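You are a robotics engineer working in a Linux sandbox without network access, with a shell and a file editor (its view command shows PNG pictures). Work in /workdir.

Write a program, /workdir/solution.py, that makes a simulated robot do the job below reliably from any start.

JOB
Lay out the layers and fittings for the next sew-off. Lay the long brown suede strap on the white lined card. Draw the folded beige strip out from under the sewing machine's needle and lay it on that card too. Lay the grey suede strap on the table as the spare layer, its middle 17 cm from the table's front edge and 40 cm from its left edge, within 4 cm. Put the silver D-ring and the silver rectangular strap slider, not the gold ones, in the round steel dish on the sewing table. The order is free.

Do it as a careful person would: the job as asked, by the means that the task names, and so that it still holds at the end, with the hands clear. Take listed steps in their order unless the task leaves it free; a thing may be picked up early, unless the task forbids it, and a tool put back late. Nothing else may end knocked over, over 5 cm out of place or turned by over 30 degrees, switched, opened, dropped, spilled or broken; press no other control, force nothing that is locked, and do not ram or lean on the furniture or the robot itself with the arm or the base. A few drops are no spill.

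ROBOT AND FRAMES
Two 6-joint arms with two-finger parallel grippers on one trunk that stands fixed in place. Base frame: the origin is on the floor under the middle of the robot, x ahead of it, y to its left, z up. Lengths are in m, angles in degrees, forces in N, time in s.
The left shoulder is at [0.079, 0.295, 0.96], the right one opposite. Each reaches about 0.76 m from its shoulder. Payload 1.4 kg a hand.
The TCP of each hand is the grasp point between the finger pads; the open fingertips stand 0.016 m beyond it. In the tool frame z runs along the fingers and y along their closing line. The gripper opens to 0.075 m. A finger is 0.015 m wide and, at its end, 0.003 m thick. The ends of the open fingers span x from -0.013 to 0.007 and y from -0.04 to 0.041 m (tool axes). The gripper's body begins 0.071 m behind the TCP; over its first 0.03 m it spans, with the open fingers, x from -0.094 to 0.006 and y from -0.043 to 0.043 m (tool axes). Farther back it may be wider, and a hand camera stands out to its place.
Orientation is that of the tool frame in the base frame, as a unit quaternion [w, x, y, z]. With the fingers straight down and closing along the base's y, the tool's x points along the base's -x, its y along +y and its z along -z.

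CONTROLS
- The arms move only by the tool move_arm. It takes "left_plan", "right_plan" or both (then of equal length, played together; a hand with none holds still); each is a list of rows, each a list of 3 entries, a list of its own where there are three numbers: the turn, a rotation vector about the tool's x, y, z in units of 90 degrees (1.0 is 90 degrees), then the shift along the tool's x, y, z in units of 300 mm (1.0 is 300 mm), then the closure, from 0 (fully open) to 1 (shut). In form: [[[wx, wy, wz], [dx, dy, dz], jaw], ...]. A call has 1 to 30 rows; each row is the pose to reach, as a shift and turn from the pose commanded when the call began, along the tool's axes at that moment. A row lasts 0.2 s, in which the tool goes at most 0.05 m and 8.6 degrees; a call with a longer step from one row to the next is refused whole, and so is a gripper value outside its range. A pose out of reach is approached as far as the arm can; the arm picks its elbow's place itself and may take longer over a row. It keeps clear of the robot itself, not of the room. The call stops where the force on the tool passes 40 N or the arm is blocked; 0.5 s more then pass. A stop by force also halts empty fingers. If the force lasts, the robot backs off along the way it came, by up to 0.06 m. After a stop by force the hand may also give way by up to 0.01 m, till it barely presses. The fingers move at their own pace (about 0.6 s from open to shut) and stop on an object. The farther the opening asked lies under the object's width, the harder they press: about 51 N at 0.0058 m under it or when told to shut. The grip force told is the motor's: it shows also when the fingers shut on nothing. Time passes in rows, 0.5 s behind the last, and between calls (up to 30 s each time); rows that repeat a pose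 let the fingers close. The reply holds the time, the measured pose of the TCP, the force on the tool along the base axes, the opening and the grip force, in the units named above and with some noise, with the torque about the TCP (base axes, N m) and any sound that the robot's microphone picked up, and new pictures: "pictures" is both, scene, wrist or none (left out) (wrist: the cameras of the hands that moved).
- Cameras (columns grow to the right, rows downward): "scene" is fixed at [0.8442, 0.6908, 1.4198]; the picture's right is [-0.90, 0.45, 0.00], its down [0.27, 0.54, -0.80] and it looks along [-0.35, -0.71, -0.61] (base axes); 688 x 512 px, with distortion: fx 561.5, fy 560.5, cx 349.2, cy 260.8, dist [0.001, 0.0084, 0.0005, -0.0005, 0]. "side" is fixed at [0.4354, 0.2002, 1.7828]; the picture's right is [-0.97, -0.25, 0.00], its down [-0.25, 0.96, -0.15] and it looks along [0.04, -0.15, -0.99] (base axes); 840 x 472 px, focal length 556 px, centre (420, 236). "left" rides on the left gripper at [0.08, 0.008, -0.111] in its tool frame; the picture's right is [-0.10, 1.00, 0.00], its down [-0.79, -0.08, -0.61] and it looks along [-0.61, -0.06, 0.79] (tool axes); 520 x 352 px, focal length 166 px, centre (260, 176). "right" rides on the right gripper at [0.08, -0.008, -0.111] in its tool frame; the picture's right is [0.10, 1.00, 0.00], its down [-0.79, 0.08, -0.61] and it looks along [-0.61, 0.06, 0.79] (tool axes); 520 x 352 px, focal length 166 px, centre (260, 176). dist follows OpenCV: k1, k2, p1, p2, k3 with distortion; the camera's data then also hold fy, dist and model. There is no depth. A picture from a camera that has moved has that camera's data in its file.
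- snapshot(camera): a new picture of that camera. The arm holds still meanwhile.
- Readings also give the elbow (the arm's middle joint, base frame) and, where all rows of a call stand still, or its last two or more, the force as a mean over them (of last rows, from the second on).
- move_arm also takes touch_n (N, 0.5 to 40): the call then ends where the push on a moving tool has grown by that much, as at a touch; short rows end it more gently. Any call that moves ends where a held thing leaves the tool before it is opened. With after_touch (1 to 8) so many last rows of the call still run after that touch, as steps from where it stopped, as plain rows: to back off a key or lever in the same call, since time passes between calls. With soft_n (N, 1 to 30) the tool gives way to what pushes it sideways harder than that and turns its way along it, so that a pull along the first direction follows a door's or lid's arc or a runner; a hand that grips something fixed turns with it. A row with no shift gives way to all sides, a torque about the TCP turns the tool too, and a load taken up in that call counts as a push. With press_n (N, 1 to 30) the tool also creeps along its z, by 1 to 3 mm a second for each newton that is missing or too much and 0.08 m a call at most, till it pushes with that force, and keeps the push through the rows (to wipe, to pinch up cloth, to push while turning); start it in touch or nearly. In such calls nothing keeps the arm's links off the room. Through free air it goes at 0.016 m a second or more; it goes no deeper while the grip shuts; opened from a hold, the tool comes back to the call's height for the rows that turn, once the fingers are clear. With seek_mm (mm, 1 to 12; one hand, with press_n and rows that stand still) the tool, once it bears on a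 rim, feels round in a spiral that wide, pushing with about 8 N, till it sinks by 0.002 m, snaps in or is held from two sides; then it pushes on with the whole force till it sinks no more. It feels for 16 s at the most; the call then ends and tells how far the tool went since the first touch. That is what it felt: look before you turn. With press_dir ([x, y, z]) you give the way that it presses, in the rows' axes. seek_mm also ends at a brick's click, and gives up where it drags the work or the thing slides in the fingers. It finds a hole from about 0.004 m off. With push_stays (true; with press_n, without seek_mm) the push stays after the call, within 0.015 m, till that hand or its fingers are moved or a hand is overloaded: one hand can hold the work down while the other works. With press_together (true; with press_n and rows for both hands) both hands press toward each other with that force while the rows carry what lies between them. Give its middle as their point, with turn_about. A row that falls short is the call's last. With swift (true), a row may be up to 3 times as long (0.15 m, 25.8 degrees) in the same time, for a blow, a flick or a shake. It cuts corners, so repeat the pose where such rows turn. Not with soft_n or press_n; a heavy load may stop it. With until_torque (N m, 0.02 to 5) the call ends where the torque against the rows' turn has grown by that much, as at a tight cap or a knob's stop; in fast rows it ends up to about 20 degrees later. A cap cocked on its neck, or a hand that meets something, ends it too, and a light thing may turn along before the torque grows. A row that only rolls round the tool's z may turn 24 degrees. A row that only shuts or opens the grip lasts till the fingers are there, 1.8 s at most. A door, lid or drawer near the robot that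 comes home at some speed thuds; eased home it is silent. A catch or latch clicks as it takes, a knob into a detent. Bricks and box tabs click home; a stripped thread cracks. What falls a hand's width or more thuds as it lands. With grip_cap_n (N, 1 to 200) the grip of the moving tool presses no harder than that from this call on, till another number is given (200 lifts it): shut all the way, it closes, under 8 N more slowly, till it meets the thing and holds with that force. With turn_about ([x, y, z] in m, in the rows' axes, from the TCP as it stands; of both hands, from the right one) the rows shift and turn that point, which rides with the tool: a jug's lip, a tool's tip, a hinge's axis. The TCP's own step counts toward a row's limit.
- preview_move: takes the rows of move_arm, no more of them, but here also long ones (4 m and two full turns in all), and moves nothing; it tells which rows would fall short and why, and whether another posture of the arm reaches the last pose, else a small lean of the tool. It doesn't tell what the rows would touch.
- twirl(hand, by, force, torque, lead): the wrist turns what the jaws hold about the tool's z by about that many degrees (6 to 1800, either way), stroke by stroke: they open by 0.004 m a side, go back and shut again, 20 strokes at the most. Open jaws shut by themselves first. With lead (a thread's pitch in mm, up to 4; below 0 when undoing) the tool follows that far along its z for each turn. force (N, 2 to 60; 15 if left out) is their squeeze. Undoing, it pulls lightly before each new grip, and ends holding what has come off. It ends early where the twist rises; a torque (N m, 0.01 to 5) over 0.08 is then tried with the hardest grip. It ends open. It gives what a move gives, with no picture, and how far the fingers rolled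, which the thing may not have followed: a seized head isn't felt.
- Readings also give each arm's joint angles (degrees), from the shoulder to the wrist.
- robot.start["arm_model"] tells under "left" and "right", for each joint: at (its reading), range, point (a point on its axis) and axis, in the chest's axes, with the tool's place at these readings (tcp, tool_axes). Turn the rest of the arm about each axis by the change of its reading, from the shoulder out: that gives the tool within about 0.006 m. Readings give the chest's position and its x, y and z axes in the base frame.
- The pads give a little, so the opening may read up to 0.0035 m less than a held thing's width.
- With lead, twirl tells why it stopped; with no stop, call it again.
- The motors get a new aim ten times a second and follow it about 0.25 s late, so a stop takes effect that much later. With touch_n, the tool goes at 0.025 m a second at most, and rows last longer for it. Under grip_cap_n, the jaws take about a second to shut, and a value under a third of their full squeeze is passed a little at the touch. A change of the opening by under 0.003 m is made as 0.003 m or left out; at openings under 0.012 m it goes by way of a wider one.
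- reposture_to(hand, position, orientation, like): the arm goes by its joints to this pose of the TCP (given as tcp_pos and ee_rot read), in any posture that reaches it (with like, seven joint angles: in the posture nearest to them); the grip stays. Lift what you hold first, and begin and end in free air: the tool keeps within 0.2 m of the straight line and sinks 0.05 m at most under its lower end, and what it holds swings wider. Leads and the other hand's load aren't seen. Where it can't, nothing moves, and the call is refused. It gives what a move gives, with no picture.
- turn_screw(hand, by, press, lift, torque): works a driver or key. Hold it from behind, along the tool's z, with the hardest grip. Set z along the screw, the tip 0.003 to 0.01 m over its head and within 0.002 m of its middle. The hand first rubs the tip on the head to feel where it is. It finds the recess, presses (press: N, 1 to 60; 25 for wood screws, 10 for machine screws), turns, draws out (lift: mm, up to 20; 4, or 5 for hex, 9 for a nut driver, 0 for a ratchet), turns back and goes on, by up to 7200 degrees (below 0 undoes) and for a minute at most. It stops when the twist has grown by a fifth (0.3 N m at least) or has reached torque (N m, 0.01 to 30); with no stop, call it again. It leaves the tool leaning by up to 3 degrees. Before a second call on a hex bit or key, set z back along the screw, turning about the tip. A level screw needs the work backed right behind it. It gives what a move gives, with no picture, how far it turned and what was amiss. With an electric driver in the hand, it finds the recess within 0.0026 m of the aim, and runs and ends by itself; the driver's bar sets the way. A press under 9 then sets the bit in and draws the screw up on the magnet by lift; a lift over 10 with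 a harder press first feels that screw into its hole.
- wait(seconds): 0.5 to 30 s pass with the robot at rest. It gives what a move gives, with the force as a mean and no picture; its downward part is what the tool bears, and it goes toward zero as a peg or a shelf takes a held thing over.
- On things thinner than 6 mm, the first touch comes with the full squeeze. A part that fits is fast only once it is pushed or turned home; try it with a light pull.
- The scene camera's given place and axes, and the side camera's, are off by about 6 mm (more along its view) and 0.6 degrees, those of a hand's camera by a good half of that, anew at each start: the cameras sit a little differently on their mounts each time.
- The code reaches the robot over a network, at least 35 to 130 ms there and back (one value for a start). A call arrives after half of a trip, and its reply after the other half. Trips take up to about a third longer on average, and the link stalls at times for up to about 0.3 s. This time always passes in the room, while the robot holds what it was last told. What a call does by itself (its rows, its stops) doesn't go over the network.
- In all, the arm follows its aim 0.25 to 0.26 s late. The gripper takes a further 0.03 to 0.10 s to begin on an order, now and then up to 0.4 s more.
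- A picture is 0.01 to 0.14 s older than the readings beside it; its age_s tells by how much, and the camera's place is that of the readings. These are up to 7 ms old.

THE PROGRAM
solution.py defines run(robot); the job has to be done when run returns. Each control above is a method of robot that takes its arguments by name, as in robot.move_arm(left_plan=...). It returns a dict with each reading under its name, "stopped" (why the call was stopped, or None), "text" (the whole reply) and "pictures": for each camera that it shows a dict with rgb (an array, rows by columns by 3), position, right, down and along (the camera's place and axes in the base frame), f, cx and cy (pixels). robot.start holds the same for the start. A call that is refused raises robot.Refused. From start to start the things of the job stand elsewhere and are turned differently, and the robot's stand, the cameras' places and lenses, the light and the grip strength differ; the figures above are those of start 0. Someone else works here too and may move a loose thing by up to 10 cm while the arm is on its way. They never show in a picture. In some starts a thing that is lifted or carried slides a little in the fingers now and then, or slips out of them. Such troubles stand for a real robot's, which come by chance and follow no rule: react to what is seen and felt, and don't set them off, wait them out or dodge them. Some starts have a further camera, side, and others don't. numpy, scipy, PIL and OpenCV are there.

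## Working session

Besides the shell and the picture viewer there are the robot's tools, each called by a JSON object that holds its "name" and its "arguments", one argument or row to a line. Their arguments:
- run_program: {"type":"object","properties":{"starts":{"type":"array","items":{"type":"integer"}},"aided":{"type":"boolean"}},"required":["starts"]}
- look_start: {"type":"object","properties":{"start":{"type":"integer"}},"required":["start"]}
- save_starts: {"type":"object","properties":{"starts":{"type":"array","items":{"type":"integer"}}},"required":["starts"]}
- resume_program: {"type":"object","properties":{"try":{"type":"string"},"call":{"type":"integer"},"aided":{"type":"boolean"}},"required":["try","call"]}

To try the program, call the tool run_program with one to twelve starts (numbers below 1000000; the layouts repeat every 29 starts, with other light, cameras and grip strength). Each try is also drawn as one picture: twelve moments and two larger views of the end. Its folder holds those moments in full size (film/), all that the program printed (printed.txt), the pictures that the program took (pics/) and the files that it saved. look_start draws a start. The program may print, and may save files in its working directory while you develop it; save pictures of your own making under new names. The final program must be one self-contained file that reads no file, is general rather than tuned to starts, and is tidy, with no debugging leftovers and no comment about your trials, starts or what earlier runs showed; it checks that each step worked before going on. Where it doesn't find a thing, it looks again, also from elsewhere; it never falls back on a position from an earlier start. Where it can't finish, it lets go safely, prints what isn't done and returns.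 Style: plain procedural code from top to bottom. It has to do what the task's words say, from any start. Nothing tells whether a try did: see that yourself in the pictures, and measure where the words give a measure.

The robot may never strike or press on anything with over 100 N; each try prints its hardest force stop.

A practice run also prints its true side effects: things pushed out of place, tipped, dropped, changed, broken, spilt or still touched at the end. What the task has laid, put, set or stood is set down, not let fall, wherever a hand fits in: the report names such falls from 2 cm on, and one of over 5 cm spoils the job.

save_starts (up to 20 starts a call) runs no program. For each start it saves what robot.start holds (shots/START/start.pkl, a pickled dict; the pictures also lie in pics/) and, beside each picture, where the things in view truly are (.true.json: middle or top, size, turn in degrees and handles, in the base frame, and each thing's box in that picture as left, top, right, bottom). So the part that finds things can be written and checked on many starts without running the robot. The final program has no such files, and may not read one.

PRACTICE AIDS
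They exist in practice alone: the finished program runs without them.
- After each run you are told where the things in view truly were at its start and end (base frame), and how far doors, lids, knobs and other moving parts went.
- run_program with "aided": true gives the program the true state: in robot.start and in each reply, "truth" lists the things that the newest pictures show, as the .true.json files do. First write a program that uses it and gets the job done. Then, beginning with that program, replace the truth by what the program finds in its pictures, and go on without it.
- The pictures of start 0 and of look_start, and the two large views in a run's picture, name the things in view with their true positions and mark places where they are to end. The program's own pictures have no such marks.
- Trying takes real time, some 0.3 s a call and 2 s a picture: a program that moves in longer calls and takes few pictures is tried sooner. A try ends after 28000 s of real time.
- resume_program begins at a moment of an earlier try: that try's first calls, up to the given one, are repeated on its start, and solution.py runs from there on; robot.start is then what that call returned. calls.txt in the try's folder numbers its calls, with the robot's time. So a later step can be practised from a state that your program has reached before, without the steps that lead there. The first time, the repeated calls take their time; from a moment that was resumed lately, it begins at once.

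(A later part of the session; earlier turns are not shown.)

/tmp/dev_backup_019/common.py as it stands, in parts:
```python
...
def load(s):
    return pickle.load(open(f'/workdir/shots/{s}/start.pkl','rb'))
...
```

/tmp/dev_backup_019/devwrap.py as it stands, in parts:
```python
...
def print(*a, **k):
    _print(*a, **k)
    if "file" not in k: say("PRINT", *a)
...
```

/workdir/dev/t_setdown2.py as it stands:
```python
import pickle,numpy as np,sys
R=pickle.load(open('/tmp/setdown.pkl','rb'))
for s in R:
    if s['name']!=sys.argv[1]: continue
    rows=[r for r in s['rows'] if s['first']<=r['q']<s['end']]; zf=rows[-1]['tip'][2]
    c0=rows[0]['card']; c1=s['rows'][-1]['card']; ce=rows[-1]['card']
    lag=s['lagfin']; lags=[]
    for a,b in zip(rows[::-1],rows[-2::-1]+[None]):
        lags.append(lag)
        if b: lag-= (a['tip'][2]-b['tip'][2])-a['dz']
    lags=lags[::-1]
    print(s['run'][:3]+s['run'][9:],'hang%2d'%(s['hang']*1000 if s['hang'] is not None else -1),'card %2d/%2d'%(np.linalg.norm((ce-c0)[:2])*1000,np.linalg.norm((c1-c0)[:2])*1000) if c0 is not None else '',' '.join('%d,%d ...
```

```bash
cd /workdir/dev && ls -la /tmp/setdown.pkl && python3 t_setdown2.py "beige strip" | cut -c1-130
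```

```text
-rw-r--r-- 1 agent agent 1054159 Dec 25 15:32 /tmp/setdown.pkl
039236 hang 0 card  5/ 4 27,7,0 23,9,1 19,9,2 13,8,2 10,10,3 8,14,2 8,18,4 8,23,3
039242 hang 0 card  0/ 0 31,5,2 24,4,2 21,5,2 15,5,2 11,6,2 6,6,2 6,11,3 5,15,5
039253 hang 0 card  0/ 1 28,3,0 25,5,2 19,3,-1 16,6,1 10,5,1 5,4,2 3,8,2 3,13,5
039265 hang10 card  3/ 3 25,5,1 10,-5,-1 11,1,-1 10,5,1 3,3,1 2,7,-1 -1,9,2 0,15,2
039271 hang14 card  2/ 3 26,6,2 19,4,0 14,3,2 12,7,3 7,7,2 2,7,1 -2,8,4 -2,13,4
039294 hang14 card  0/ 1 24,4,1 24,9,1 18,8,1 9,3,1 7,7,2 4,8,1 3,12,3 2,17,4
040241 hang11 card  3/ 3 20,-1,1 19,3,2 15,4,0 9,3,3 7,7,2 6,10,4 5,15,7 5,20,6
040243 hang12 card  2/ 3 34,3,1 26,1,1 25,4,2 20,4,3 14,4,3 7,2,1 6,6,3 6,11,4
040244 hang 0 card  4/ 2 32,4,1 28,6,1 23,5,2 18,5,1 12,4,3 7,5,3 7,9,2 6,14,3
040247 hang 0 card  1/ 1 32,2,0 27,2,3 22,3,3 17,3,1 14,4,2 8,3,3 7,7,4 7,12,4
040248 hang14 card  1/ 2 29,8,2 23,8,2 18,8,2 14,8,2 9,9,2 4,8,1 1,10,3 0,15,3
040265 hang 0 card  1/ 3 26,11,2 19,10,1 15,10,2 9,9,4 9,14,3 6,16,2 6,21,4 6,26,4
042250 hang12 card  4/ 4 27,3,2 24,5,2 19,4,3 13,3,2 8,3,2 5,6,4 5,10,4 5,15,6
042251 hang 0 card  4/ 3 27,3,2 23,4,3 17,3,1 13,3,2 6,2,1 5,5,3 5,10,5 4,14,5
042252 hang 0 card  2/ 2 31,6,2 26,6,2 22,7,2 16,7,2 13,8,2 8,8,3 8,13,4 8,18,5
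042254 hang 0 card  0/ 0 28,3,0 26,6,2 22,7,2 16,6,1 11,6,4 6,6,2 4,9,4 4,14,3
042255 hang 9 card  3/ 3 28,3,2 23,3,3 18,3,2 13,3,2 8,3,2 3,3,3 2,7,5 1,11,5
042256 hang 2 card  1/ 2 28,7,1 22,7,0 19,8,1 14,9,0 10,9,1 3,8,1 1,11,2 1,16,4
042268 hang 0 card  0/ 0 31,2,1 26,2,1 21,2,0 16,1,2 11,2,2 5,1,2 1,2,2 0,6,13
043257 hang 8 card  0/ 1 28,2,1 25,4,1 22,6,1 16,5,2 11,5,3 6,6,2 1,6,2 0,10,3
043258 hang 0 card  0/ 0 23,3,2 19,4,1 15,5,2 11,5,1 7,7,2 5,10,3 6,15,4 5,20,4
043259 hang 0 card  0/ 1 31,7,2 25,5,0 20,6,1 15,5,1 10,5,2 5,5,2 4,10,2 4,14,3
043260 hang14 card  1/ 1 28,9,0 21,6,2 19,9,1 11,6,1 7,7,1 2,7,2 -1,9,3 -1,14,4
043261 hang14 card  1/ 1 27,8,1 22,7,0 20,10,2 13,8,1 9,10,2 2,7,1 3,13,2 2,17,3
043263 hang 9 card  0/ 0 34,10,2 24,6,2 19,6,2 15,6,0 13,9,2 7,8,2 1,8,1 1,12,0
043264 hang 0 card  0/ 1 32,7,1 25,5,0 20,5,0 11,2,0 11,6,0 6,6,2 6,11,4 6,16,4
043266 hang 7 card  2/ 2 31,6,2 26,6,2 22,6,2 16,6,2 10,4,0 6,6,0 5,10,5 4,14,4
043267 hang 0 card  2/ 2 28,4,1 24,5,2 20,6,3 16,7,1 12,8,3 7,8,4 7,12,5 6,17,4
043269 hang 1 card  0/ 1 13,-7,0 16,0,1 12,2,1 8,3,0 8,7,1 4,9,2 -1,9,3 -1,14,4
049311 hang 0 card  0/ 0 28,4,2 23,3,1 20,5,2 18,8,2 10,5,3 6,6,3 5,10,3 5,15,4
049319 hang 0 card  0/ 0 34,9,0 28,8,2 18,3,1 18,8,2 16,11,2 8,8,2 7,12,3 6,16,3
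049320 hang 7 card  3/ 3 27,3,2 24,4,1 19,5,1 14,4,2 10,5,3 3,4,2 0,5,4 0,10,3
049321 hang11 card  1/ 1 30,11,1 23,8,2 13,4,1 14,9,2 9,9,1 2,7,2 1,11,2 1,16,4
049322 hang 0 card  0/ 1 27,7,1 20,5,-1 16,6,1 10,5,0 7,8,1 6,11,2 6,16,4 6,21,5
049323 hang 2 card  1/ 1 19,9,1 14,9,2 11,10,4 7,12,3 6,16,3 5,20,4 4,24,4 4,29,5
052325 hang 0 card  2/ 2 33,3,-1 27,3,1 25,5,2 21,6,2 14,5,3 8,3,2 7,7,4 7,12,5
052326 hang 0 card  0/ 0 30,0,2 25,1,1 20,0,1 16,1,2 11,1,1 6,1,2 2,2,5 1,6,16
052327 hang11 card  0/ 0 21,-4,0 19,-1,0 18,3,0 6,-4,-1 5,0,-1 3,3,1 -2,3,1 -2,8,2
054338 hang 0 card  0/ 0 22,2,2 17,2,3 11,1,3 8,2,2 6,6,5 5,10,4 5,15,4 4,20,5
054339 hang15 card  2/ 2 30,2,1 26,2,1 20,1,0 15,2,2 11,2,2 5,1,3 1,2,2 1,7,4
054340 hang 6 card  2/ 2 29,4,2 23,3,0 19,4,2 14,4,1 12,6,1 7,7,3 1,5,2 0,10,3
054341 hang 0 card  4/ 3 26,7,2 17,2,1 16,7,3 14,9,2 8,8,2 4,9,3 4,14,4 4,19,4
054342 hang 9 card  2/ 2 27,2,2 23,4,1 18,3,3 11,1,3 7,2,3 3,3,4 1,6,3 0,10,5
054343 hang 0 card  0/ 0 32,8,0 28,9,2 19,4,1 15,5,-1 10,5,1 9,9,3 2,7,2 1,11,3
054344 hang 3 card  0/ 0 25,8,2 20,8,2 14,7,2 8,5,2 5,7,3 3,10,2 3,15,2 3,20,4
054345 hang13 card  3/ 3 29,9,2 23,8,0 18,8,2 10,6,1 7,8,2 4,9,2 2,13,3 2,17,4
054346 hang 0 card  2/ 2 30,5,2 27,7,2 22,7,1 16,5,2 11,6,2 6,5,1 5,10,2 4,14,5
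054347 hang 0 card  1/ 1 25,6,2 21,7,1 18,8,2 10,6,2 7,7,2 5,11,3 6,16,4 6,21,6
054348 hang16 card  0/ 0 32,8,2 28,8,0 24,9,0 19,10,0 14,10,1 10,10,2 1,7,2 1,11,3
054349 hang12 card  2/ 2 32,2,1 24,-1,3 21,1,3 18,3,3 14,4,1 6,1,1 2,3,2 2,7,3
056350 hang 8 card  1/ 4 32,8,3 28,10,2 22,9,1 19,10,1 12,9,2 3,4,1 0,7,2 -1,11,2
056355 hang 0 card  1/ 1 27,3,1 22,2,1 16,2,1 11,1,2 7,2,3 3,3,6 2,8,13 2,12,25
```

```bash
cd /workdir/dev && python3 t_setdown2.py "brown strap" | cut -c1-130 | tail -45
```

```text
040244 hang 0 card  5/ 3 26,4,1 16,0,-1 8,-4,0 7,0,0 7,6,2 5,8,4 5,14,5 4,19,4
040247 hang 0 card  1/ 1 20,0,-1 18,3,2 14,4,1 12,7,1 5,5,0 2,7,2 2,12,3 2,17,6
040248 hang 0 card  0/ 0 24,-2,0 21,1,0 21,6,1 16,5,0 6,1,0 4,4,1 3,8,4 3,13,3
040265 hang 1 card  2/ 2 24,6,0 18,5,2 14,6,2 12,9,2 9,11,2 6,13,3 5,17,5 6,23,5
042250 hang 0 card  0/ 0 20,0,0 19,4,2 14,4,2 10,5,2 6,6,1 4,10,4 4,14,6 4,19,7
042251 hang 0 card  1/ 1 28,7,1 22,7,2 17,7,2 13,8,2 8,8,2 6,11,2 5,15,3 5,20,4
042252 hang 0 card  1/ 0 33,8,1 27,7,2 23,8,1 17,7,1 11,5,1 3,3,1 2,7,3 2,12,4
042254 hang 0 card  0/ 0 24,-2,-2 19,-1,-1 12,-4,0 6,-4,0 9,3,1 5,5,1 5,10,1 4,14,3
042255 hang 0 card  0/ 0 24,5,2 19,4,2 15,5,1 9,5,0 5,5,1 3,8,2 2,13,5 3,18,7
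042256 hang 0 card  0/ 0 23,3,0 21,6,2 16,6,2 14,9,1 9,9,1 4,8,2 4,13,4 3,18,4
042268 hang 0 card  0/ 0 25,1,1 21,2,2 15,1,3 11,1,3 5,1,1 1,1,3 -2,3,4 -3,7,10
043257 hang 0 card  4/ 4 31,7,1 24,5,0 23,9,1 19,9,1 11,7,1 5,5,1 4,9,2 4,15,3
043258 hang 2 card  3/ 1 16,5,2 10,4,2 9,8,1 5,9,2 5,14,2 3,18,4 4,23,4 3,28,5
043259 hang 0 card  0/ 0 24,4,1 21,6,1 18,8,0 10,5,-1 10,10,1 4,9,3 4,14,3 3,18,4
043260 hang 0 card  0/ 0 22,1,0 16,1,-1 15,5,1 12,7,1 6,6,2 4,9,2 3,13,3 3,18,5
043261 hang 0 card  0/ 0 17,7,3 10,4,1 6,5,1 3,8,2 4,14,5 3,17,5 3,23,5 2,27,8
043263 hang 0 card  1/ 0 23,7,1 19,8,2 10,5,0 7,6,1 8,13,0 7,16,3 6,21,2 5,25,4
043264 hang 0 card  0/ 0 25,6,1 20,6,0 16,7,2 10,6,1 6,6,1 4,10,3 4,15,4 4,19,5
043266 hang 0 card  0/ 0 26,6,2 18,3,0 15,5,1 9,5,1 6,7,1 3,8,2 1,11,3 1,16,6
043267 hang 0 card  0/ 0 25,5,1 19,4,0 18,8,3 14,9,3 9,9,0 5,10,1 5,15,3 5,20,5
043269 hang 0 card  0/ 0 15,-4,-1 15,0,0 14,5,2 12,7,2 5,5,1 3,8,3 3,13,4 2,17,6
049311 hang 0 card  0/ 0 30,5,-1 26,7,0 22,8,2 16,6,1 6,2,1 5,6,1 5,10,3
049319 hang 0 card  1/ 1 29,4,0 28,8,0 25,10,3 15,5,0 7,2,0 3,4,2 3,8,3 3,13,4
049320 hang 0 card  0/ 0 31,6,2 25,5,1 21,6,2 17,7,1 9,4,0 4,3,0 1,6,1 1,11,3
049321 hang 0 card  0/ 2 20,0,0 22,6,1 12,2,-1 7,2,0 8,8,2 6,11,3 6,16,2 6,21,3
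049322 hang 0 card  1/ 0 26,6,1 16,1,1 15,4,0 13,8,2 6,6,2 4,9,3 3,13,4 3,18,6
049323 hang 0 card  2/ 1 25,6,1 18,4,1 17,8,2 14,10,2 10,10,1 8,14,2 8,18,4 8,23,5
052324 hang 0 card  0/ 0 25,5,1 18,2,0 15,5,1 12,7,1 6,5,1 3,7,3 2,12,4 2,17,6
052325 hang 0 card  0/ 0 30,5,0 25,5,0 19,4,0 17,7,2 14,8,2 7,7,1 6,11,4 6,16,5
052326 hang 0 card  1/ 2 27,2,2 21,2,4 16,2,1 12,2,0 7,2,0 2,3,2 -1,5,4 -1,9,7
052327 hang 0 card  0/ 1 20,0,1 20,5,0 14,4,0 10,5,1 7,7,2 3,8,2 3,13,4 2,17,6
054338 hang 1 card  0/ 3 21,1,0 20,5,1 20,9,1 12,6,2 7,7,2 6,11,1 5,15,2 4,19,2
054339 hang 0 card  0/ 1 22,2,1 16,2,1 14,4,1 8,3,1 4,4,2 2,8,4 2,13,5 2,17,7
054340 hang 0 card  4/ 4 27,7,1 22,7,1 19,10,2 10,6,1 7,8,1 5,10,3 4,14,5 4,19,4
054341 hang 0 card  0/ 0 24,0,1 19,-1,0 14,-1,1 11,2,1 5,1,0 5,6,2 5,10,3
054342 hang 0 card  0/ 0 28,3,0 23,3,1 19,5,1 14,4,1 10,5,0 5,5,1 4,9,4 4,14,6
054343 hang 0 card  0/ 0 26,6,2 22,7,0 18,8,2 12,7,1 7,7,1 4,9,4 4,14,5 3,18,8
054344 hang 0 card  0/ 0 32,7,1 26,6,1 15,0,0 16,7,1 10,5,1 5,5,2 5,10,2 4,14,2
054345 hang 0 card  0/ 1 27,6,1 21,6,1 15,4,1 6,1,0 7,6,1 5,10,2 5,15,2 4,19,4
054346 hang 0 card  0/ 0 27,7,1 21,6,0 13,2,1 9,3,1 7,6,1 4,8,3 4,13,3 3,18,4
054347 hang 0 card  1/ 1 22,1,1 21,5,1 18,8,2 8,3,0 7,7,1 5,10,3 5,14,6 4,19,5
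054348 hang 0 card  1/ 1 28,4,1 23,4,1 17,2,2 16,6,1 9,4,0 6,6,2 5,10,2 4,14,4
054349 hang 0 card  0/ 0 24,4,0 19,4,-1 14,4,2 12,7,1 7,7,2 4,10,3 4,15,5 4,19,8
056350 hang 0 card  0/ 1 29,4,1 28,8,1 23,8,2 16,7,0 12,8,2 8,8,1 7,12,3 8,18,3
056355 hang 0 card  0/ 0 26,2,1 20,1,3 16,1,2 11,1,1 6,1,2 2,2,1 1,6,8
```

```bash
cd /workdir/runs/055_start355 && ls && cat printed.txt && wc -l calls.txt && tail -75 calls.txt | cut -c1-220
```

```text
calls.txt
film
film.png
pics
printed.txt
solution.py
Not done: beige strip.
372 calls.txt
298 488.4 s wait
299 488.4 s snapshot
300 491.4 s move_arm
301 493.0 s wait
302 493.1 s snapshot
303 498.1 s move_arm
304 499.8 s wait
305 499.9 s snapshot
306 504.1 s move_arm
307 505.7 s wait
308 505.8 s snapshot
309 511.1 s move_arm
310 511.2 s snapshot
311 511.5 s snapshot
312 514.1 s move_arm
313 515.7 s wait
314 515.9 s snapshot
315 518.9 s move_arm
316 520.5 s wait
317 520.6 s snapshot
318 525.6 s move_arm
319 527.2 s wait
320 527.3 s snapshot
321 530.0 s move_arm
322 530.1 s snapshot
323 530.6 s snapshot
324 533.2 s move_arm
325 534.8 s wait
326 534.9 s snapshot
327 538.0 s move_arm
328 539.6 s wait
329 539.7 s snapshot
330 544.9 s move_arm
331 546.4 s wait
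332 546.5 s snapshot
333 549.3 s move_arm
334 549.4 s snapshot
335 554.2 s move_arm
336 555.8 s wait
337 555.9 s snapshot
338 560.4 s move_arm
339 560.5 s snapshot
340 561.0 s snapshot
341 563.8 s move_arm
342 565.4 s wait
343 565.4 s snapshot
344 568.7 s move_arm
345 570.3 s wait
346 570.4 s snapshot
347 575.6 s move_arm
348 577.1 s wait
349 577.2 s snapshot
350 580.3 s move_arm
351 580.4 s snapshot
352 585.2 s move_arm
353 586.8 s wait
354 586.9 s snapshot
355 591.4 s move_arm
356 591.5 s snapshot
357 592.0 s snapshot
358 594.8 s move_arm
359 596.5 s wait
360 596.6 s snapshot
361 599.7 s move_arm
362 601.3 s wait
363 601.4 s snapshot
364 606.6 s move_arm
365 608.2 s wait
366 608.3 s snapshot
367 611.1 s move_arm
368 611.2 s snapshot
369 615.9 s move_arm
370 617.5 s wait
371 617.5 s snapshot
372 622.1 s move_arm
```

```bash
cd /workdir/dev && python3 - <<'E'
import pickle,numpy as np
R=pickle.load(open('/tmp/setdown.pkl','rb'))
import collections
for name in sorted({s['name'] for s in R}):
    free=[];rise=[];fin=[]
    for s in R:
        if s['name']!=name: continue
        rows=[r for r in s['rows'] if s['first']<=r['q']<s['end']]; zf=rows[-1]['tip'][2]
        F=np.array([r['F'] for r in rows]); h=np.array([r['tip'][2]-zf for r in rows])
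        free+=list(F[h>0.004]); fin.append(F[-1])
    print(name,len(fin),'free max',np.sort(free)[-6:].round(1),'final',np.sort(fin)[-8:].round(1))
E
cat score.py
```

```text
D-ring 51 free max [2.8 2.9 2.9 3.  3.3 3.6] final [5.8 6.2 6.2 6.4 6.6 7.1 7.6 8.6]
beige strip 52 free max [3.1 3.2 3.2 3.2 3.7 3.8] final [ 5.2  5.3  5.5  6.1  6.1 13.  15.8 25. ]
brown strap 53 free max [2.7 2.8 2.9 2.9 3.  3.6] final [6.9 7.1 7.4 7.5 7.6 8.  8.4 9.6]
grey strap 53 free max [ 7.   9.7 10.5 11.2 11.7 11.8] final [ 8.7  8.7  8.7  9.6  9.7 10.6 11.2 15.5]
strap slider 53 free max [ 4.8  6.7  8.8  9.1 11.4 11.9] final [ 6.3  6.5  7.   7.1  7.4  8.1 11.1 12.9]
# score.py NNN : truth over time in aided runs
from t_see import *
import re
def state(tr,old):
    o=dict(old)
    for t in tr:
        n={'job card':CARD,'D-ring':RING,'strap slider':SLIDER,'fittings dish':DISH,'folded suede strip':STRIP}.get(t['name'])
        if t['name']=='suede strap':
            n=min((BROWN,GREY),key=lambda k:0) if False else None
            n=t.get('id') or None
        if n in (CARD,RING,SLIDER,DISH): o[n]=np.array([*t['centre'][:2],t.get('yaw',0)*DEG])
        elif n==STRIP: o[n]=np.array(t['centre'])
    return o
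for run in sorted(glob.glob('/workdir/runs/'+sys.argv[1]+'*')):
    L=pickle.load(open(run+'/log.pkl','rb')); T=open(run+'/say.txt').read()
    marks=[(int(a),b) for a,b in re.findall(r'(\d+) ===== (.*)',T)]+[(len(L),'end')]
    S={}; out=[]; c0=None; straps=[]
    for i,l in enumerate(L):
        tr=l[2].get('truth') or []
        S=state(tr,S)
        st=[t for t in tr if t['name']=='suede strap']
        if len(st)==2: straps=st
        if c0 is None and CARD in S: c0=S[CARD]
        for a,b in marks:
            if a==i+1 and b in ('grey strap','end') and STRIP in S:
                br=min(straps,key=lambda t:np.linalg.norm(np.array(t['centre'][:2])-S[CARD][:2]))
                f=lambda p:'%d,%d'%tuple((to_local(S[CARD],p)*1000).round())
                out.append('%s: strip %s%s card %d/%d°'%(b[:3],f(S[STRIP]),' brown '+f(br['centre']),np.linalg.norm((S[CARD]-c0)[:2])*1000,wrap(S[CARD][2]-c0[2])/DEG))
    print(run[14:],' | '.join(out))
```

```bash
cd /workdir/dev && python3 - <<'E'
import pickle,numpy as np
R=pickle.load(open('/tmp/setdown.pkl','rb'))
for s in R:
    rows=[r for r in s['rows'] if s['first']<=r['q']<s['end']]; zf=rows[-1]['tip'][2]
    F=np.array([r['F'] for r in rows]); h=np.array([r['tip'][2]-zf for r in rows])
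    if (F[h>0.003]>4.5).any() or F[-1]>9:
        print(s['run'],s['name'],s['hand'],' '.join('%d,%d'%(round((a+s['hfin'])*1000),round(b)) for a,b in zip(h,F)))
E
```

```text
039_start265 strap slider right 43,-1 41,1 34,1 31,1 27,1 22,2 19,1 19,3 18,5 18,7 18,9 17,9 17,12 13,11 10,12 7,13
042_start250 strap slider right 37,0 37,2 31,1 27,3 22,2 16,2 11,1 7,1 5,4 5,8 4,11
042_start254 grey strap left 45,3 45,1 20,1 12,2 7,2 3,3 2,6 2,7 3,8 17,-3 33,1 31,2 26,1 22,0 16,3 11,1 6,3 5,5 5,5 3,8 3,9 2,10
042_start268 brown strap left 25,1 21,2 15,3 11,3 5,1 1,3 -2,4 -3,10
042_start268 grey strap left 43,2 43,2 18,2 14,2 8,0 5,4 5,7 5,10 4,11 23,-2 29,-1 25,0 22,3 16,0 12,1 7,2 1,2 0,6 0,11
042_start268 beige strip left 41,2 36,2 31,1 26,1 21,0 16,2 11,2 5,2 1,2 0,13
043_start258 grey strap left 45,2 43,1 19,3 11,1 8,3 4,2 3,5 3,6 4,7 18,-2 33,0 32,1 23,0 21,1 14,2 9,2 5,2 5,4 4,5 3,7 2,10
052_start326 grey strap left 44,2 44,1 17,3 13,2 9,1 5,2 5,6 4,8 4,10 25,-2 30,0 27,1 22,2 18,2 13,1 7,1 2,1 1,7
052_start326 beige strip left 41,1 35,3 30,2 25,1 20,1 16,2 11,1 6,2 2,5 1,16
054_start345 grey strap left 46,1 45,0 20,2 11,1 9,2 4,2 4,5 3,6 5,8 18,-2 31,1 27,2 23,2 19,1 16,0 11,0 8,1 6,3 6,5 4,7 4,10 3,11
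056_start355 grey strap left 44,2 43,2 17,1 13,2 9,3 9,6 8,10 8,12 8,12 23,-1 29,-2 24,-1 23,3 17,2 13,1 8,2 3,4 3,10 2,16
056_start355 beige strip left 41,1 36,1 32,1 27,1 22,1 16,1 11,2 7,3 3,6 2,13 2,25
```

```bash
cd /workdir/dev && cat p2_see.py
```

```text
# ---------------------------------------------------------------- pictures

def log_colours(rgb):
    logs = np.log(cv2.GaussianBlur(rgb.astype(np.float32), (0, 0), 0.5) + 4)
    bright = logs[..., :2].mean(-1)
    return np.stack([bright, logs[..., 2] - bright, logs[..., 0] - logs[..., 1]], -1)


def develop(world, name, shot):
    """A distortion-free picture, with its colours told relative to the table top's."""
    rgb = np.asarray(shot["rgb"])
    if shot.get("dist") is not None:
        lens = np.array([[shot["f"], 0, shot["cx"] - 0.5], [0, shot.get("fy", shot["f"]), shot["cy"] - 0.5], [0, 0, 1]])
        plain = lens.copy()
        plain[1, 1] = shot["f"]
        maps = cv2.initUndistortRectifyMap(lens, np.array(shot["dist"], float), None, plain, rgb.shape[1::-1], cv2.CV_32FC1)
        rgb = cv2.remap(rgb, *maps, cv2.INTER_LINEAR, borderMode=cv2.BORDER_REPLICATE)
    picture = {"name": name, "f": shot["f"], "centre": np.array([shot["cx"], shot["cy"]]) - 0.5,
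               "position": np.array(shot["position"]), "colours": log_colours(rgb),
               "axes": np.column_stack([shot["right"], shot["down"], shot["along"]])}
    if name in HANDS:
        tcp, tool = read_pose(world, name)
        picture.update(position=(picture["position"] - tcp) @ tool, axes=tool.T @ picture["axes"], joints=joints_of(world, name))
    picture["free"] = free_pixels(world, picture)
    sample = cv2.blur(picture["colours"], (4, 4))[::4, ::4].reshape(-1, 3)
    weight = np.exp(3 * np.minimum(sample[:, 0], np.percentile(sample[:, 0], 90)))
    weight *= picture["free"][::4, ::4].ravel()
    if TABLE in world:
        rows, columns = np.mgrid[:rgb.shape[0]:4, :rgb.shape[1]:4]
        spots = on_plane(camera_of(world, picture), np.c_[columns.ravel(), rows.ravel()], TABLE_Z)
        weight *= 0.02 + (inside_table(world[TABLE], spots) > 0.02) * (to_local(world[TABLE], spots)[:, 0] < 0.3)
    counts, blues, reds = np.histogram2d(sample[:, 1], sample[:, 2], (60, 60), ((-1.2, -0.2), (-0.15, 0.45)), weights=weight)
    blue, red = np.unravel_index(cv2.GaussianBlur(counts, (0, 0), 1.5).argmax(), counts.shape)
    near = (np.abs(sample[:, 1] - blues[blue]) < 0.06) & (np.abs(sample[:, 2] - reds[red]) < 0.04)
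    picture["colours"] -= np.average(sample, 0, weights=weight * near + 1e-9).astype(np.float32)
    return picture


def joints_of(world, hand):
    return np.radians(world["reading"][hand + "_joint angles"])[JOINTS]


def read_pose(world, hand):
    w, x, y, z = world["reading"][hand + "_ee_rot"]
    return np.array(world["reading"][hand + "_tcp_pos"]), Rotation.from_quat([x, y, z, w]).as_matrix()


def free_pixels(world, picture):
    """0 where the robot itself stands in the picture, else 1."""
    camera, free = camera_of(world, picture), np.ones(picture["colours"].shape[:2], np.uint8)
    for hand in HANDS:
        (centres,), radii = body_spheres(world["arms"][hand], joints_of(world, hand), world["reading"][hand + "_finger_gap"])
        for (x, y), depth, radius in zip(project(camera, centres), (centres - camera["position"]) @ camera["axes"][:, 2], radii):
            if depth > 1.5 * radius:
                cv2.circle(free, (int(x), int(y)), int(5 + camera["f"] * radius / depth), 0, -1)
    grid = np.stack(np.meshgrid([-1, 1], np.linspace(-1, 1, 15), [-1, 1]), -1).reshape(-1, 3)
    corners = project(camera, SHELF[0] + grid * (SHELF[1] + 0.01))
    corners = corners[corners[:, 0] > -5000].astype(np.int32)
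    if len(corners):
        cv2.fillConvexPoly(free, cv2.convexHull(corners), 0)
    return free


def camera_of(world, picture):
    """Where the picture's camera truly stood, as far as its errors are known."""
    if picture["name"] in HANDS:
        arm = world["arms"][picture["name"]]
        (tcp,), (rotation,) = forward(arm, picture["joints"])[:2]
        position = tcp + rotation @ (picture["position"] + arm["mount error"])
    else:
        error = world["camera errors"][picture["name"]]
        rotation, position = turn(error[:3]), picture["position"] + error[3:]
    return {"position": position, "axes": rotation @ picture["axes"], "f": picture["f"], "centre": picture["centre"]}


def project(camera, points):
    local = (points - camera["position"]) @ camera["axes"]
    ahead = local[..., 2:] > 0.01
    return np.where(ahead, camera["f"] * local[..., :2] / np.where(ahead, local[..., 2:], 1) + camera["centre"], -1e4)


def on_plane(camera, pixels, z):
    rays = at_height((pixels - camera["centre"]) / camera["f"], 1.0) @ camera["axes"].T
    length = (z - camera["position"][2]) / np.minimum(rays[..., 2], -1e-3)
    return camera["position"] + rays * length[..., None]


def sample_at(picture, pixels):
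    """The colours at a grid of pixels, and whether each lies in the picture and clear of the robot."""
    pixels = np.clip(pixels, -1e4, 1e4).astype(np.float32)
    colours = cv2.remap(picture["colours"], pixels, None, cv2.INTER_LINEAR, borderMode=cv2.BORDER_REPLICATE)
    return colours, cv2.remap(picture["free"], pixels, None, cv2.INTER_NEAREST) > 0


def top_view(world, picture, frame, low, high, step, z):
    """The picture laid onto a level plane: columns run along the frame's x, rows along its y."""
    camera = camera_of(world, picture)
    local = np.stack(np.meshgrid(np.arange(low[0], high[0], step), np.arange(low[1], high[1], step)), -1)
    points = at_height(to_base(frame, local), z)
    colours, seen = sample_at(picture, project(camera, points))
    seen &= pixel_size(camera, points) < 0.012
    return {"colours": colours, "shaded": colours, "seen": seen, "points": points, "step": step, "yaw": frame[2],
            "camera": camera}


def pixel_size(camera, points):
    """The length of level ground that one pixel covers at these points."""
    rays = points - camera["position"]
    depth = np.maximum(rays @ camera["axes"][:, 2], 1e-3)
    return depth / camera["f"] * np.sqrt(np.linalg.norm(rays, axis=-1) / np.abs(rays[..., 2]))


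def smooth(image, sigma):
    """A wide Gaussian blur, done at a smaller size."""
    small = cv2.resize(image, None, fx=min(1, 3 / sigma), fy=min(1, 3 / sigma), interpolation=cv2.INTER_AREA)
    return cv2.resize(cv2.GaussianBlur(small, (0, 0), min(sigma, 3)), image.shape[1::-1])


def table_view(world, picture, near, reach, step, z):
    """A top view round a spot, or of the table's front half, with shading and shadows taken out."""
    table = world[TABLE]
    middle = (0.22, -0.64) if near is None else to_local(table, near)
    half = np.array((0.26, 0.66) if near is None else (reach, reach))
    view = top_view(world, picture, table, middle - half, middle + half, step, z)
    colours, shade = view["colours"], 0
    view["seen"] &= inside_table(table, view["points"]) > -0.8 * (z - TABLE_Z)
    view["seen"] &= pixel_size(view["camera"], view["points"]) < 0.007
    for low, high in (((-0.7, -0.15, -0.04), (0.3, 0.07, 0.05)), ((-0.15, -0.05, -0.025), (0.2, 0.04, 0.025))):
        bare = view["seen"] & ((cv2.blur(colours - shade, (3, 3)) > low) & (cv2.blur(colours - shade, (3, 3)) < high)).all(-1)
        weight = bare.astype(np.float32)
        shade = smooth(colours * weight[..., None], 0.025 / step) / (smooth(weight, 0.025 / step)[..., None] + 0.005)
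    view["colours"] = colours - shade
    return view


# ---------------------------------------------------------------- finding things

def is_bare(colours):
    return ((colours > (-0.5, -0.12, -0.06)) & (colours < (0.4, 0.1, 0.06))).all(-1)


def best_fit(view, evidence, shape, reach, period, last=None):
    """Slide and turn a shape over the evidence; gives the best place, or the last if nearly as good, and its score."""
    size = int(reach / view["step"])
    grid = np.stack(np.meshgrid(*[np.arange(-size, size + 1) * view["step"]] * 2), -1)
    padded = np.pad(evidence.astype(np.float32), size)
    angles, corner = np.arange(0, period, 12 * DEG), np.zeros(2, int)
    for _ in range(2):
        scores = np.array([cv2.matchTemplate(padded, shape(to_local(np.array([0, 0, a]), grid)).astype(np.float32), cv2.TM_CCORR)
                           for a in angles])
        best, *cell = np.unravel_index(scores.argmax(), scores.shape)
        place = np.append(view["points"][tuple(corner + cell)][:2], angles[best] + view["yaw"])
        corner = np.maximum(np.array(cell) - 6, 0)
        padded = padded[corner[0]:cell[0] + 7 + 2 * size, corner[1]:cell[1] + 7 + 2 * size]
        angles = angles[best] + np.arange(-9, 9.1, 1.5) * DEG
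    if last is not None and (shape(to_local(last, view["points"])) * evidence).sum() > scores.max() - 0.12:
        place = last
    return place, float(scores.max())


def colour_evidence(view, name):
    """1 where the view has the thing's colour, -1 on bare table, 0 where something else hides both."""
    colours = cv2.GaussianBlur(view["shaded" if name == STRIP else "colours"], (0, 0), 0.002 / view["step"])
    if name == STRIP:
        pink = colours[..., 2] + 0.3 * colours[..., 1]
        telling = (pink < 0.11) & (colours[..., 0] > -0.9) & (colours[..., 1] < 0.08) & view["seen"]
        return np.clip(pink / 0.012 - 1.6, -1, 1) * telling
    colours, wanted = colours @ SHADOW_PROOF, COLOUR[name] @ SHADOW_PROOF
    share = colours @ wanted / (wanted @ wanted)
    apart = np.linalg.norm(colours - np.clip(share, 0, 1.1)[..., None] * wanted, axis=-1)
    return np.clip(4 * share - 2, -1, 1) * (apart < 0.1 + 0.2 * np.linalg.norm(wanted)) * view["seen"]


def find_sheet(world, picture, name, near=None):
    """The card or a layer: a rectangle of its own colour, in part hidden by the layers that may lie on it."""
    view = table_view(world, picture, near, 0.2, 0.003 if near is None else 0.002, TABLE_Z + TOP[name])
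    view["seen"] &= ~behind_dish(world, view)
    evidence, half = colour_evidence(view, name), np.array(SIZE[name]) / 2
    if name == STRIP:
        evidence = evidence * ~on_offcuts(world, view)
    own, covered = evidence > 0.5, np.zeros(evidence.shape, bool)
    for cover in COVERS.get(name, ()):
        if near is not None and cover in world and CARD in world and footprint_distance(world, CARD, world[cover]) < 0.03:
            covered |= ~own & (colour_evidence(view, cover) > 0) & (footprint_distance(world, cover, view["points"]) < 0.04)

    def shape(local):
        distance = box_distance(local, half)
        return np.clip(0.5 - distance / view["step"], 0, 1) * view["step"] ** 2 / (4 * half.prod())

    last = world.get(name) if name == CARD else None
    place, score = best_fit(view, np.where(covered, 0.05, evidence), shape, 0.085, np.pi, last)
    local = to_local(place, view["points"])
    distance = box_distance(local, half)
    inner, lane = distance < 0, own & (box_distance(local, half * [2, 1]) < 0)
    if not (own & inner).any():
        return {"place": place, "score": 0.0}
    if name == STRIP:  # its end curls up, so it looks longer than it is
        place[:2] = to_base(place, (local[lane][:, 0].mean(), 0))
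    score = (score + 0.45 * covered[inner].mean()) / max(view["seen"][inner].mean(), 0.6)
    score -= (own | (inside_table(world[TABLE], view["points"]) < 0))[(distance > 0.008) & (distance < 0.02)].mean()
    return {"place": place, "score": float(min(score, 0.25 + 5 * own[inner].mean()))}


def rides_along(world, first, second):
    """Whether what shows at the fingertips has gone along with the hand from one picture to the next, or stayed behind."""
    camera, (tip, tool) = camera_of(world, first), tip_pose(world["arms"][first["name"]], first["joints"])
    grid = np.stack(np.meshgrid(np.arange(-0.06, 0.08, 0.001), np.arange(-0.035, 0.035, 0.001)), -1)
    pixels = project(camera, tip + at_height(grid, 0) @ tool.T)
    spots = on_plane(camera, pixels, tip[2] - 0.005)
    samples = [sample_at(first, pixels), sample_at(second, pixels), sample_at(second, project(camera_of(world, second), spots))]
    clear = np.all([free for _, free in samples], 0) & (np.linalg.norm(spots - tip, axis=-1) < 0.13)
    edges = [np.array(np.gradient(cv2.GaussianBlur(colours * COLOUR_WEIGHT, (0, 0), 2), axis=(0, 1)))[:, clear]
             for colours, _ in samples]
    before, riding, lying = (each / (np.linalg.norm(each) + 0.05) for each in edges)
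    say("  rides", np.round([(before * riding).sum(), (before * lying).sum()], 2), clear.sum(), np.round([np.linalg.norm(e) for e in edges], 2))
    return (before * riding).sum() > max(0.3, (before * lying).sum() + 0.05)


def behind_dish(world, view):
    """Where the dish stands in a view, or hides what is behind it."""
    if DISH not in world:
        return np.zeros(view["seen"].shape, bool)
    rays = view["camera"]["position"] - view["points"]
    rim = view["points"] + rays * (TABLE_Z + DISH_HEIGHT - view["points"][..., 2:]) / rays[..., 2:]
    return np.minimum(footprint_distance(world, DISH, rim), footprint_distance(world, DISH, view["points"]) + 0.015) < 0


def find_offcuts(world, pictures):
    """The spots of the table on which other beige suede lies."""
    views = [table_view(world, picture, None, 0, 0.004, TABLE_Z + TOP[BROWN]) for picture in pictures]
    evidence = sum(colour_evidence(view, STRIP) / pixel_size(view["camera"], view["points"]) ** 2 for view in views)
    return views[0]["points"][cv2.medianBlur((evidence > 0).astype(np.uint8), 3) > 0][:, :2]


def on_offcuts(world, view):
    return KDTree(np.vstack([world["offcuts"], (0, 0)])).query(view["points"][..., :2], distance_upper_bound=0.01)[0] < 0.01


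def find_strip_end(world, pictures):
    """The strip's near end: beige at the height of the machine's bed in all the pictures, with the olive bed round it.

    Glare on the bed is told from the strip by being bluer. Views from low in front count less, as they tell
    the end's distance badly; those past the machine's head don't count.
    """
    table, step, suede, around, total = world[TABLE], 0.002, 0, 0, 0.005
    for picture in pictures:
        view = top_view(world, picture, table, (0.2, -1.3), (0.6, -0.2), step, BED_Z + 0.0075)
        rays = view["camera"]["position"] - view["points"]
        back, left = np.moveaxis(rays[..., :2] @ axes_of(table).T / rays[..., 2:], -1, 0)
        weight = view["seen"] * (back < np.maximum(0.03, 0.9 * left)) / (1 + 4 * back ** 2)
        weight = weight * np.minimum(1, 0.002 / pixel_size(view["camera"], view["points"])) ** 2
        bright, blue = view["colours"][..., 0], cv2.blur(view["colours"], (3, 3))[..., 1]
        beige = np.maximum(colour_evidence(view, STRIP), 0) * np.clip(5 * bright + 2.2, 0, 1) * np.clip(-25 * blue - 1.5, 0, 1)
        olive = np.clip(-10 * blue - 0.5, 0.3, 1)
        suede, around, total = suede + weight * beige, around + weight * (1 - beige) * olive, total + weight
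    x, y = np.meshgrid(*[np.arange(-0.07, 0.0701, step)] * 2)
    lane = np.abs(y) < SIZE[STRIP][1] / 2
    inner, ahead = lane & (x >= 0) & (x < 0.04), lane & (x < -0.01)
    outer = (x > -0.018) & (x < 0.03) & (np.abs(y) < 0.04) & ~inner
    shares = [cv2.filter2D(image / total, -1, mask / mask.sum())
              for image, mask in ((suede, inner), (around, outer), (suede, ahead))]
    scores = shares[0] * shares[1] * (1 - shares[2]) ** 2
    if MACHINE in world:
        scores *= box_distance(to_local(world[MACHINE], view["points"]) + (0.03, 0), (0.06, 0.04)) < 0
    cell = np.unravel_index(scores.argmax(), scores.shape)
    return {"place": np.append(view["points"][cell][:2], table[2]), "score": scores[cell]}


def find_dish(world, picture, near=None):
    """The dish, seen from well above: a disc at the height of its rim, as blue as the card but darker or brighter."""
    view = table_view(world, picture, near, 0.25, 0.003, TABLE_Z + DISH_HEIGHT)
    rays = view["camera"]["position"] - view["points"]
    seen = view["seen"] & (rays[..., 2] > 0.42 * np.linalg.norm(rays, axis=-1))
    bright, blue, red = np.moveaxis(cv2.GaussianBlur(view["colours"], (0, 0), 1.0), -1, 0)
    steel = (blue > 0.09) & (red < 0.05) & (bright > -1.3) & (np.abs(bright - 0.05) > 0.08)
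    bare = (blue < 0.06) & (bright > -0.6)

    def shape(local):
        radius = np.linalg.norm(local, axis=-1)
        disc, rim = radius < DISH_RADIUS - 0.002, (radius > DISH_RADIUS + 0.003) & (radius < DISH_RADIUS + 0.02)
        return 0.7 * disc / disc.sum() - 0.3 * rim / rim.sum()

    place, score = best_fit(view, (steel * 1.0 - bare) * seen, shape, 0.1, 0.1, world.get(DISH) if near is not None else None)
    hidden = ~seen & (inside_table(world[TABLE], view["points"]) > 0)
    return {"place": place, "score": score / max(1 - np.abs(shape(to_local(place, view["points"])))[hidden].sum(), 0.6)}


def wire_distance(name, local):
    """Distance from the middle line of a fitting's wire."""
    x, y = local[..., 0], local[..., 1]
    if name == SLIDER:
        frame = np.abs(box_distance(local, np.array([0.0122, 0.0097])) - 0.004)
        return np.minimum(frame, np.hypot(x, np.maximum(np.abs(y) - 0.0137, 0)))
    bow = np.hypot(x, np.maximum(y + 0.003, 0)) - 0.0138
    return np.abs(np.maximum(bow, -0.0107 - y))


def fit_wire(view, evidence, name):
    """The place where a fitting's wire suits a small view best, and the correlation there."""
    blur = float(np.hypot(0.0014, 0.7 * pixel_size(view["camera"], view["points"].mean((0, 1)))))

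    def shape(local):
        wire, disc = np.exp(-0.5 * (wire_distance(name, local) / blur) ** 2), np.linalg.norm(local, axis=-1) < 0.025
        wire = (wire - wire[disc].mean()) * disc
        return wire / np.linalg.norm(wire)

    place, score = best_fit(view, evidence, shape, 0.025, 2 * np.pi if name == RING else np.pi)
    patch = evidence[np.linalg.norm(to_local(place, view["points"]), axis=-1) < 0.025]
    return {"place": place, "score": float(score / (np.linalg.norm(patch - patch.mean()) + 0.3))}


def find_fittings(world, picture, near=None):
    """The best silver D-ring and the best silver slider on the table, by name. Gold is told by being much yellower."""
    view = table_view(world, picture, near, 0.14, 0.001, TABLE_Z + TOP[RING])
    levels = np.clip(view["colours"] * 100 + 160, 0, 255).astype(np.uint8)
    apart = (levels - cv2.medianBlur(levels, 21).astype(np.float32)) / 100
    evidence = np.minimum(np.abs(apart[..., 0]) + 1.5 * np.maximum(apart[..., 1], 0), 0.5) * view["seen"]
    radius = np.hypot(*np.meshgrid(*[np.arange(-28, 29) * 0.001] * 2))
    hoop, around = (radius > 0.009) & (radius < 0.019), (radius > 0.022) & (radius < 0.028)
    promise = cv2.filter2D(evidence, -1, hoop / hoop.sum()) - cv2.filter2D(evidence, -1, around / around.sum())
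    bare = view["seen"] & is_bare(cv2.blur(view["colours"], (5, 5)))
    promise[cv2.filter2D(bare.astype(np.float32), -1, around / around.sum()) < 0.45] = 0
    promise[pixel_size(view["camera"], view["points"]) > 0.0025] = 0
    found = {}
    for _ in range(6):
        row, column = np.unravel_index(promise.argmax(), promise.shape)
        if promise[row, column] < 0.005:
            break
        cv2.circle(promise, (int(column), int(row)), 22, 0, -1)
        window = np.s_[max(row - 32, 0):row + 33, max(column - 32, 0):column + 33]
        fits = {name: fit_wire(dict(view, points=view["points"][window]), evidence[window], name) for name in FITTINGS}
        name = max(fits, key=lambda key: fits[key]["score"])
        wire = wire_distance(name, to_local(fits[name]["place"], view["points"][window])) < 0.003
        say("CAND", name, fits[name], view["colours"][window][wire].mean(0), pixel_size(view["camera"], view["points"][row, column])) if "cands" in world else 0
        bright, blue, _ = view["colours"][window][wire].mean(0)
        if bright > -0.8 and blue > -0.05 and (name not in found or fits[name]["score"] > found[name]["score"]):
            found[name] = fits[name]
    return found


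def find_in_dish(world, picture, name):
    """A fitting on the dish's shiny floor, apart from the other fitting: thin lines, be they bright or dark."""
    view = table_view(world, picture, world[DISH], 0.08, 0.001, TABLE_Z + DISH_FLOOR + TOP[name])
    bright, disc = view["colours"][..., 0].copy(), cv2.getStructuringElement(cv2.MORPH_ELLIPSE, (7, 7))
    lines = cv2.morphologyEx(bright, cv2.MORPH_CLOSE, disc) - cv2.morphologyEx(bright, cv2.MORPH_OPEN, disc)
    floor = view["seen"] & (footprint_distance(world, DISH, view["points"]) < -0.016)
    other = FITTINGS[name == RING]
    if other in world:
        floor &= footprint_distance(world, other, view["points"]) > 0.003
    return fit_wire(view, np.minimum(lines, 0.4) * floor, name)
```

```bash
cd /workdir/dev && cat resume.py xlib.py xb.py ed.py; ls /workdir/runs | tail -8; ls /workdir/shots | head -40 | tr '\n' ' '
```

```text
def resumed(robot, run, call):
    """dev: the world as it was at a snapshot call of an earlier try"""
    import pickle, glob
    L = pickle.load(open(glob.glob("/workdir/runs/" + run + "*")[0] + "/log.pkl", "rb"))
    world = L[call][3]; world["robot"] = robot; DEV["world"] = world
    world["reading"] = [l[2] for l in L[:call] if "left_tcp_pos" in l[2]][-1]
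    return world
def tell(world, *cams):
    for c in cams:
        r = world["robot"].snapshot(camera=c)
    for t in r.get("truth", []):
        if t["name"] in ("folded suede strip",): say("TRUTH", t["centre"], "corners", t["corners"], "top", t["top_z"], "tip", pose_of(world, world.get("h", "right"))[0], gap_of(world, world.get("h", "right")))
import numpy as np
from scipy.spatial.transform import Rotation
np.set_printoptions(suppress=True, precision=3, linewidth=200)
S = {}
def init(robot, hand, jaw):
    S.update(robot=robot, hand=hand, r=robot.start, jaw=jaw)
def axes():
    w, x, y, z = S["r"][S["hand"] + "_ee_rot"]
    return Rotation.from_quat([x, y, z, w]).as_matrix()
def rows(shifts, spins=None, **k):
    A = axes(); spins = spins if spins is not None else [[0, 0, 0]] * len(shifts)
    plan = [[(np.array(w) @ A / 90).tolist(), (np.array(s) @ A / 0.3).tolist(), S["jaw"]] for s, w in zip(shifts, spins)]
    S["r"] = S["robot"].move_arm(**{S["hand"] + "_plan": plan}, **k)
    if S["r"]["stopped"]: print("STOP", S["r"]["stopped"][:80])
def move(shift, spin=(0, 0, 0), n=4, **k):
    f = (1 - np.cos(np.linspace(0, np.pi, n + 1)[1:]))[:, None] / 2
    rows(f * np.array(shift), f * np.array(spin), **k)
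def gap(g, cap=200):
    S["jaw"] = float(np.clip(1 - g / 0.075, 0, 1)); rows([[0, 0, 0]] * 2, grip_cap_n=cap)
def wait(t):
    S["r"] = S["robot"].wait(seconds=t)
def tell(tag, cam=None, near=(0.55, 0.08)):
    s = S["robot"].snapshot(camera=cam or S["hand"])
    ts = [t for t in s.get("truth", []) if t["name"] == "suede strap"]
    t = min(ts, key=lambda t: np.linalg.norm(np.array(t["centre"][:2]) - near)) if ts else {"centre": None, "corners": [[0, 0, 0]]}
    print(tag, "tcp", np.array(S["r"][S["hand"] + "_tcp_pos"]), "gap", S["r"][S["hand"] + "_finger_gap"], "strap", t["centre"], "z", [c[2] for c in t["corners"]])
    return t


exec(open("/workdir/dev/resume.py").read())
def run(robot):
    world = resumed(robot, "049_start319", 168)
    world["reading"] = robot.wait(seconds=0.5)
    world["jaw"]["left"] = 1.0
    say(world["command"]["left"] / DEG, joints_of(world, "left") / DEG)
    world["command"]["left"] = joints_for(world, "left", pose_of(world, "left")[0] + 0.004 * UP, pose_of(world, "left")[1])
    attempt(let_go, world, BROWN, "left", 0.046, 0.07)
    print(open("say.txt").read()[-600:])
import re
def sub(f,a,b):
    s=open(f).read(); assert s.count(a)==1,(f,a,s.count(a)); open(f,'w').write(s.replace(a,b))
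def subfn(f,name,new):
    s=open(f).read(); m=re.search(r'^def %s\(.*?(?=^def |^# -----|\Z)'%name,s,re.S|re.M); assert m,name
    open(f,'w').write(s[:m.start()]+(new.strip('\n')+'\n\n\n' if new else '')+s[m.end():])
055_start358
055_start359
055_start360
055_start361
056_start350
056_start355
057_start355
058_start355
0 1 10 1001 10010 11 12 123456 13 14 15 16 17 18 19 2 20 2002 21 22 23 234567 24 25 26 27 28 29 3 30 3003 31 32 33 34 345678 35 36 37 38 
```

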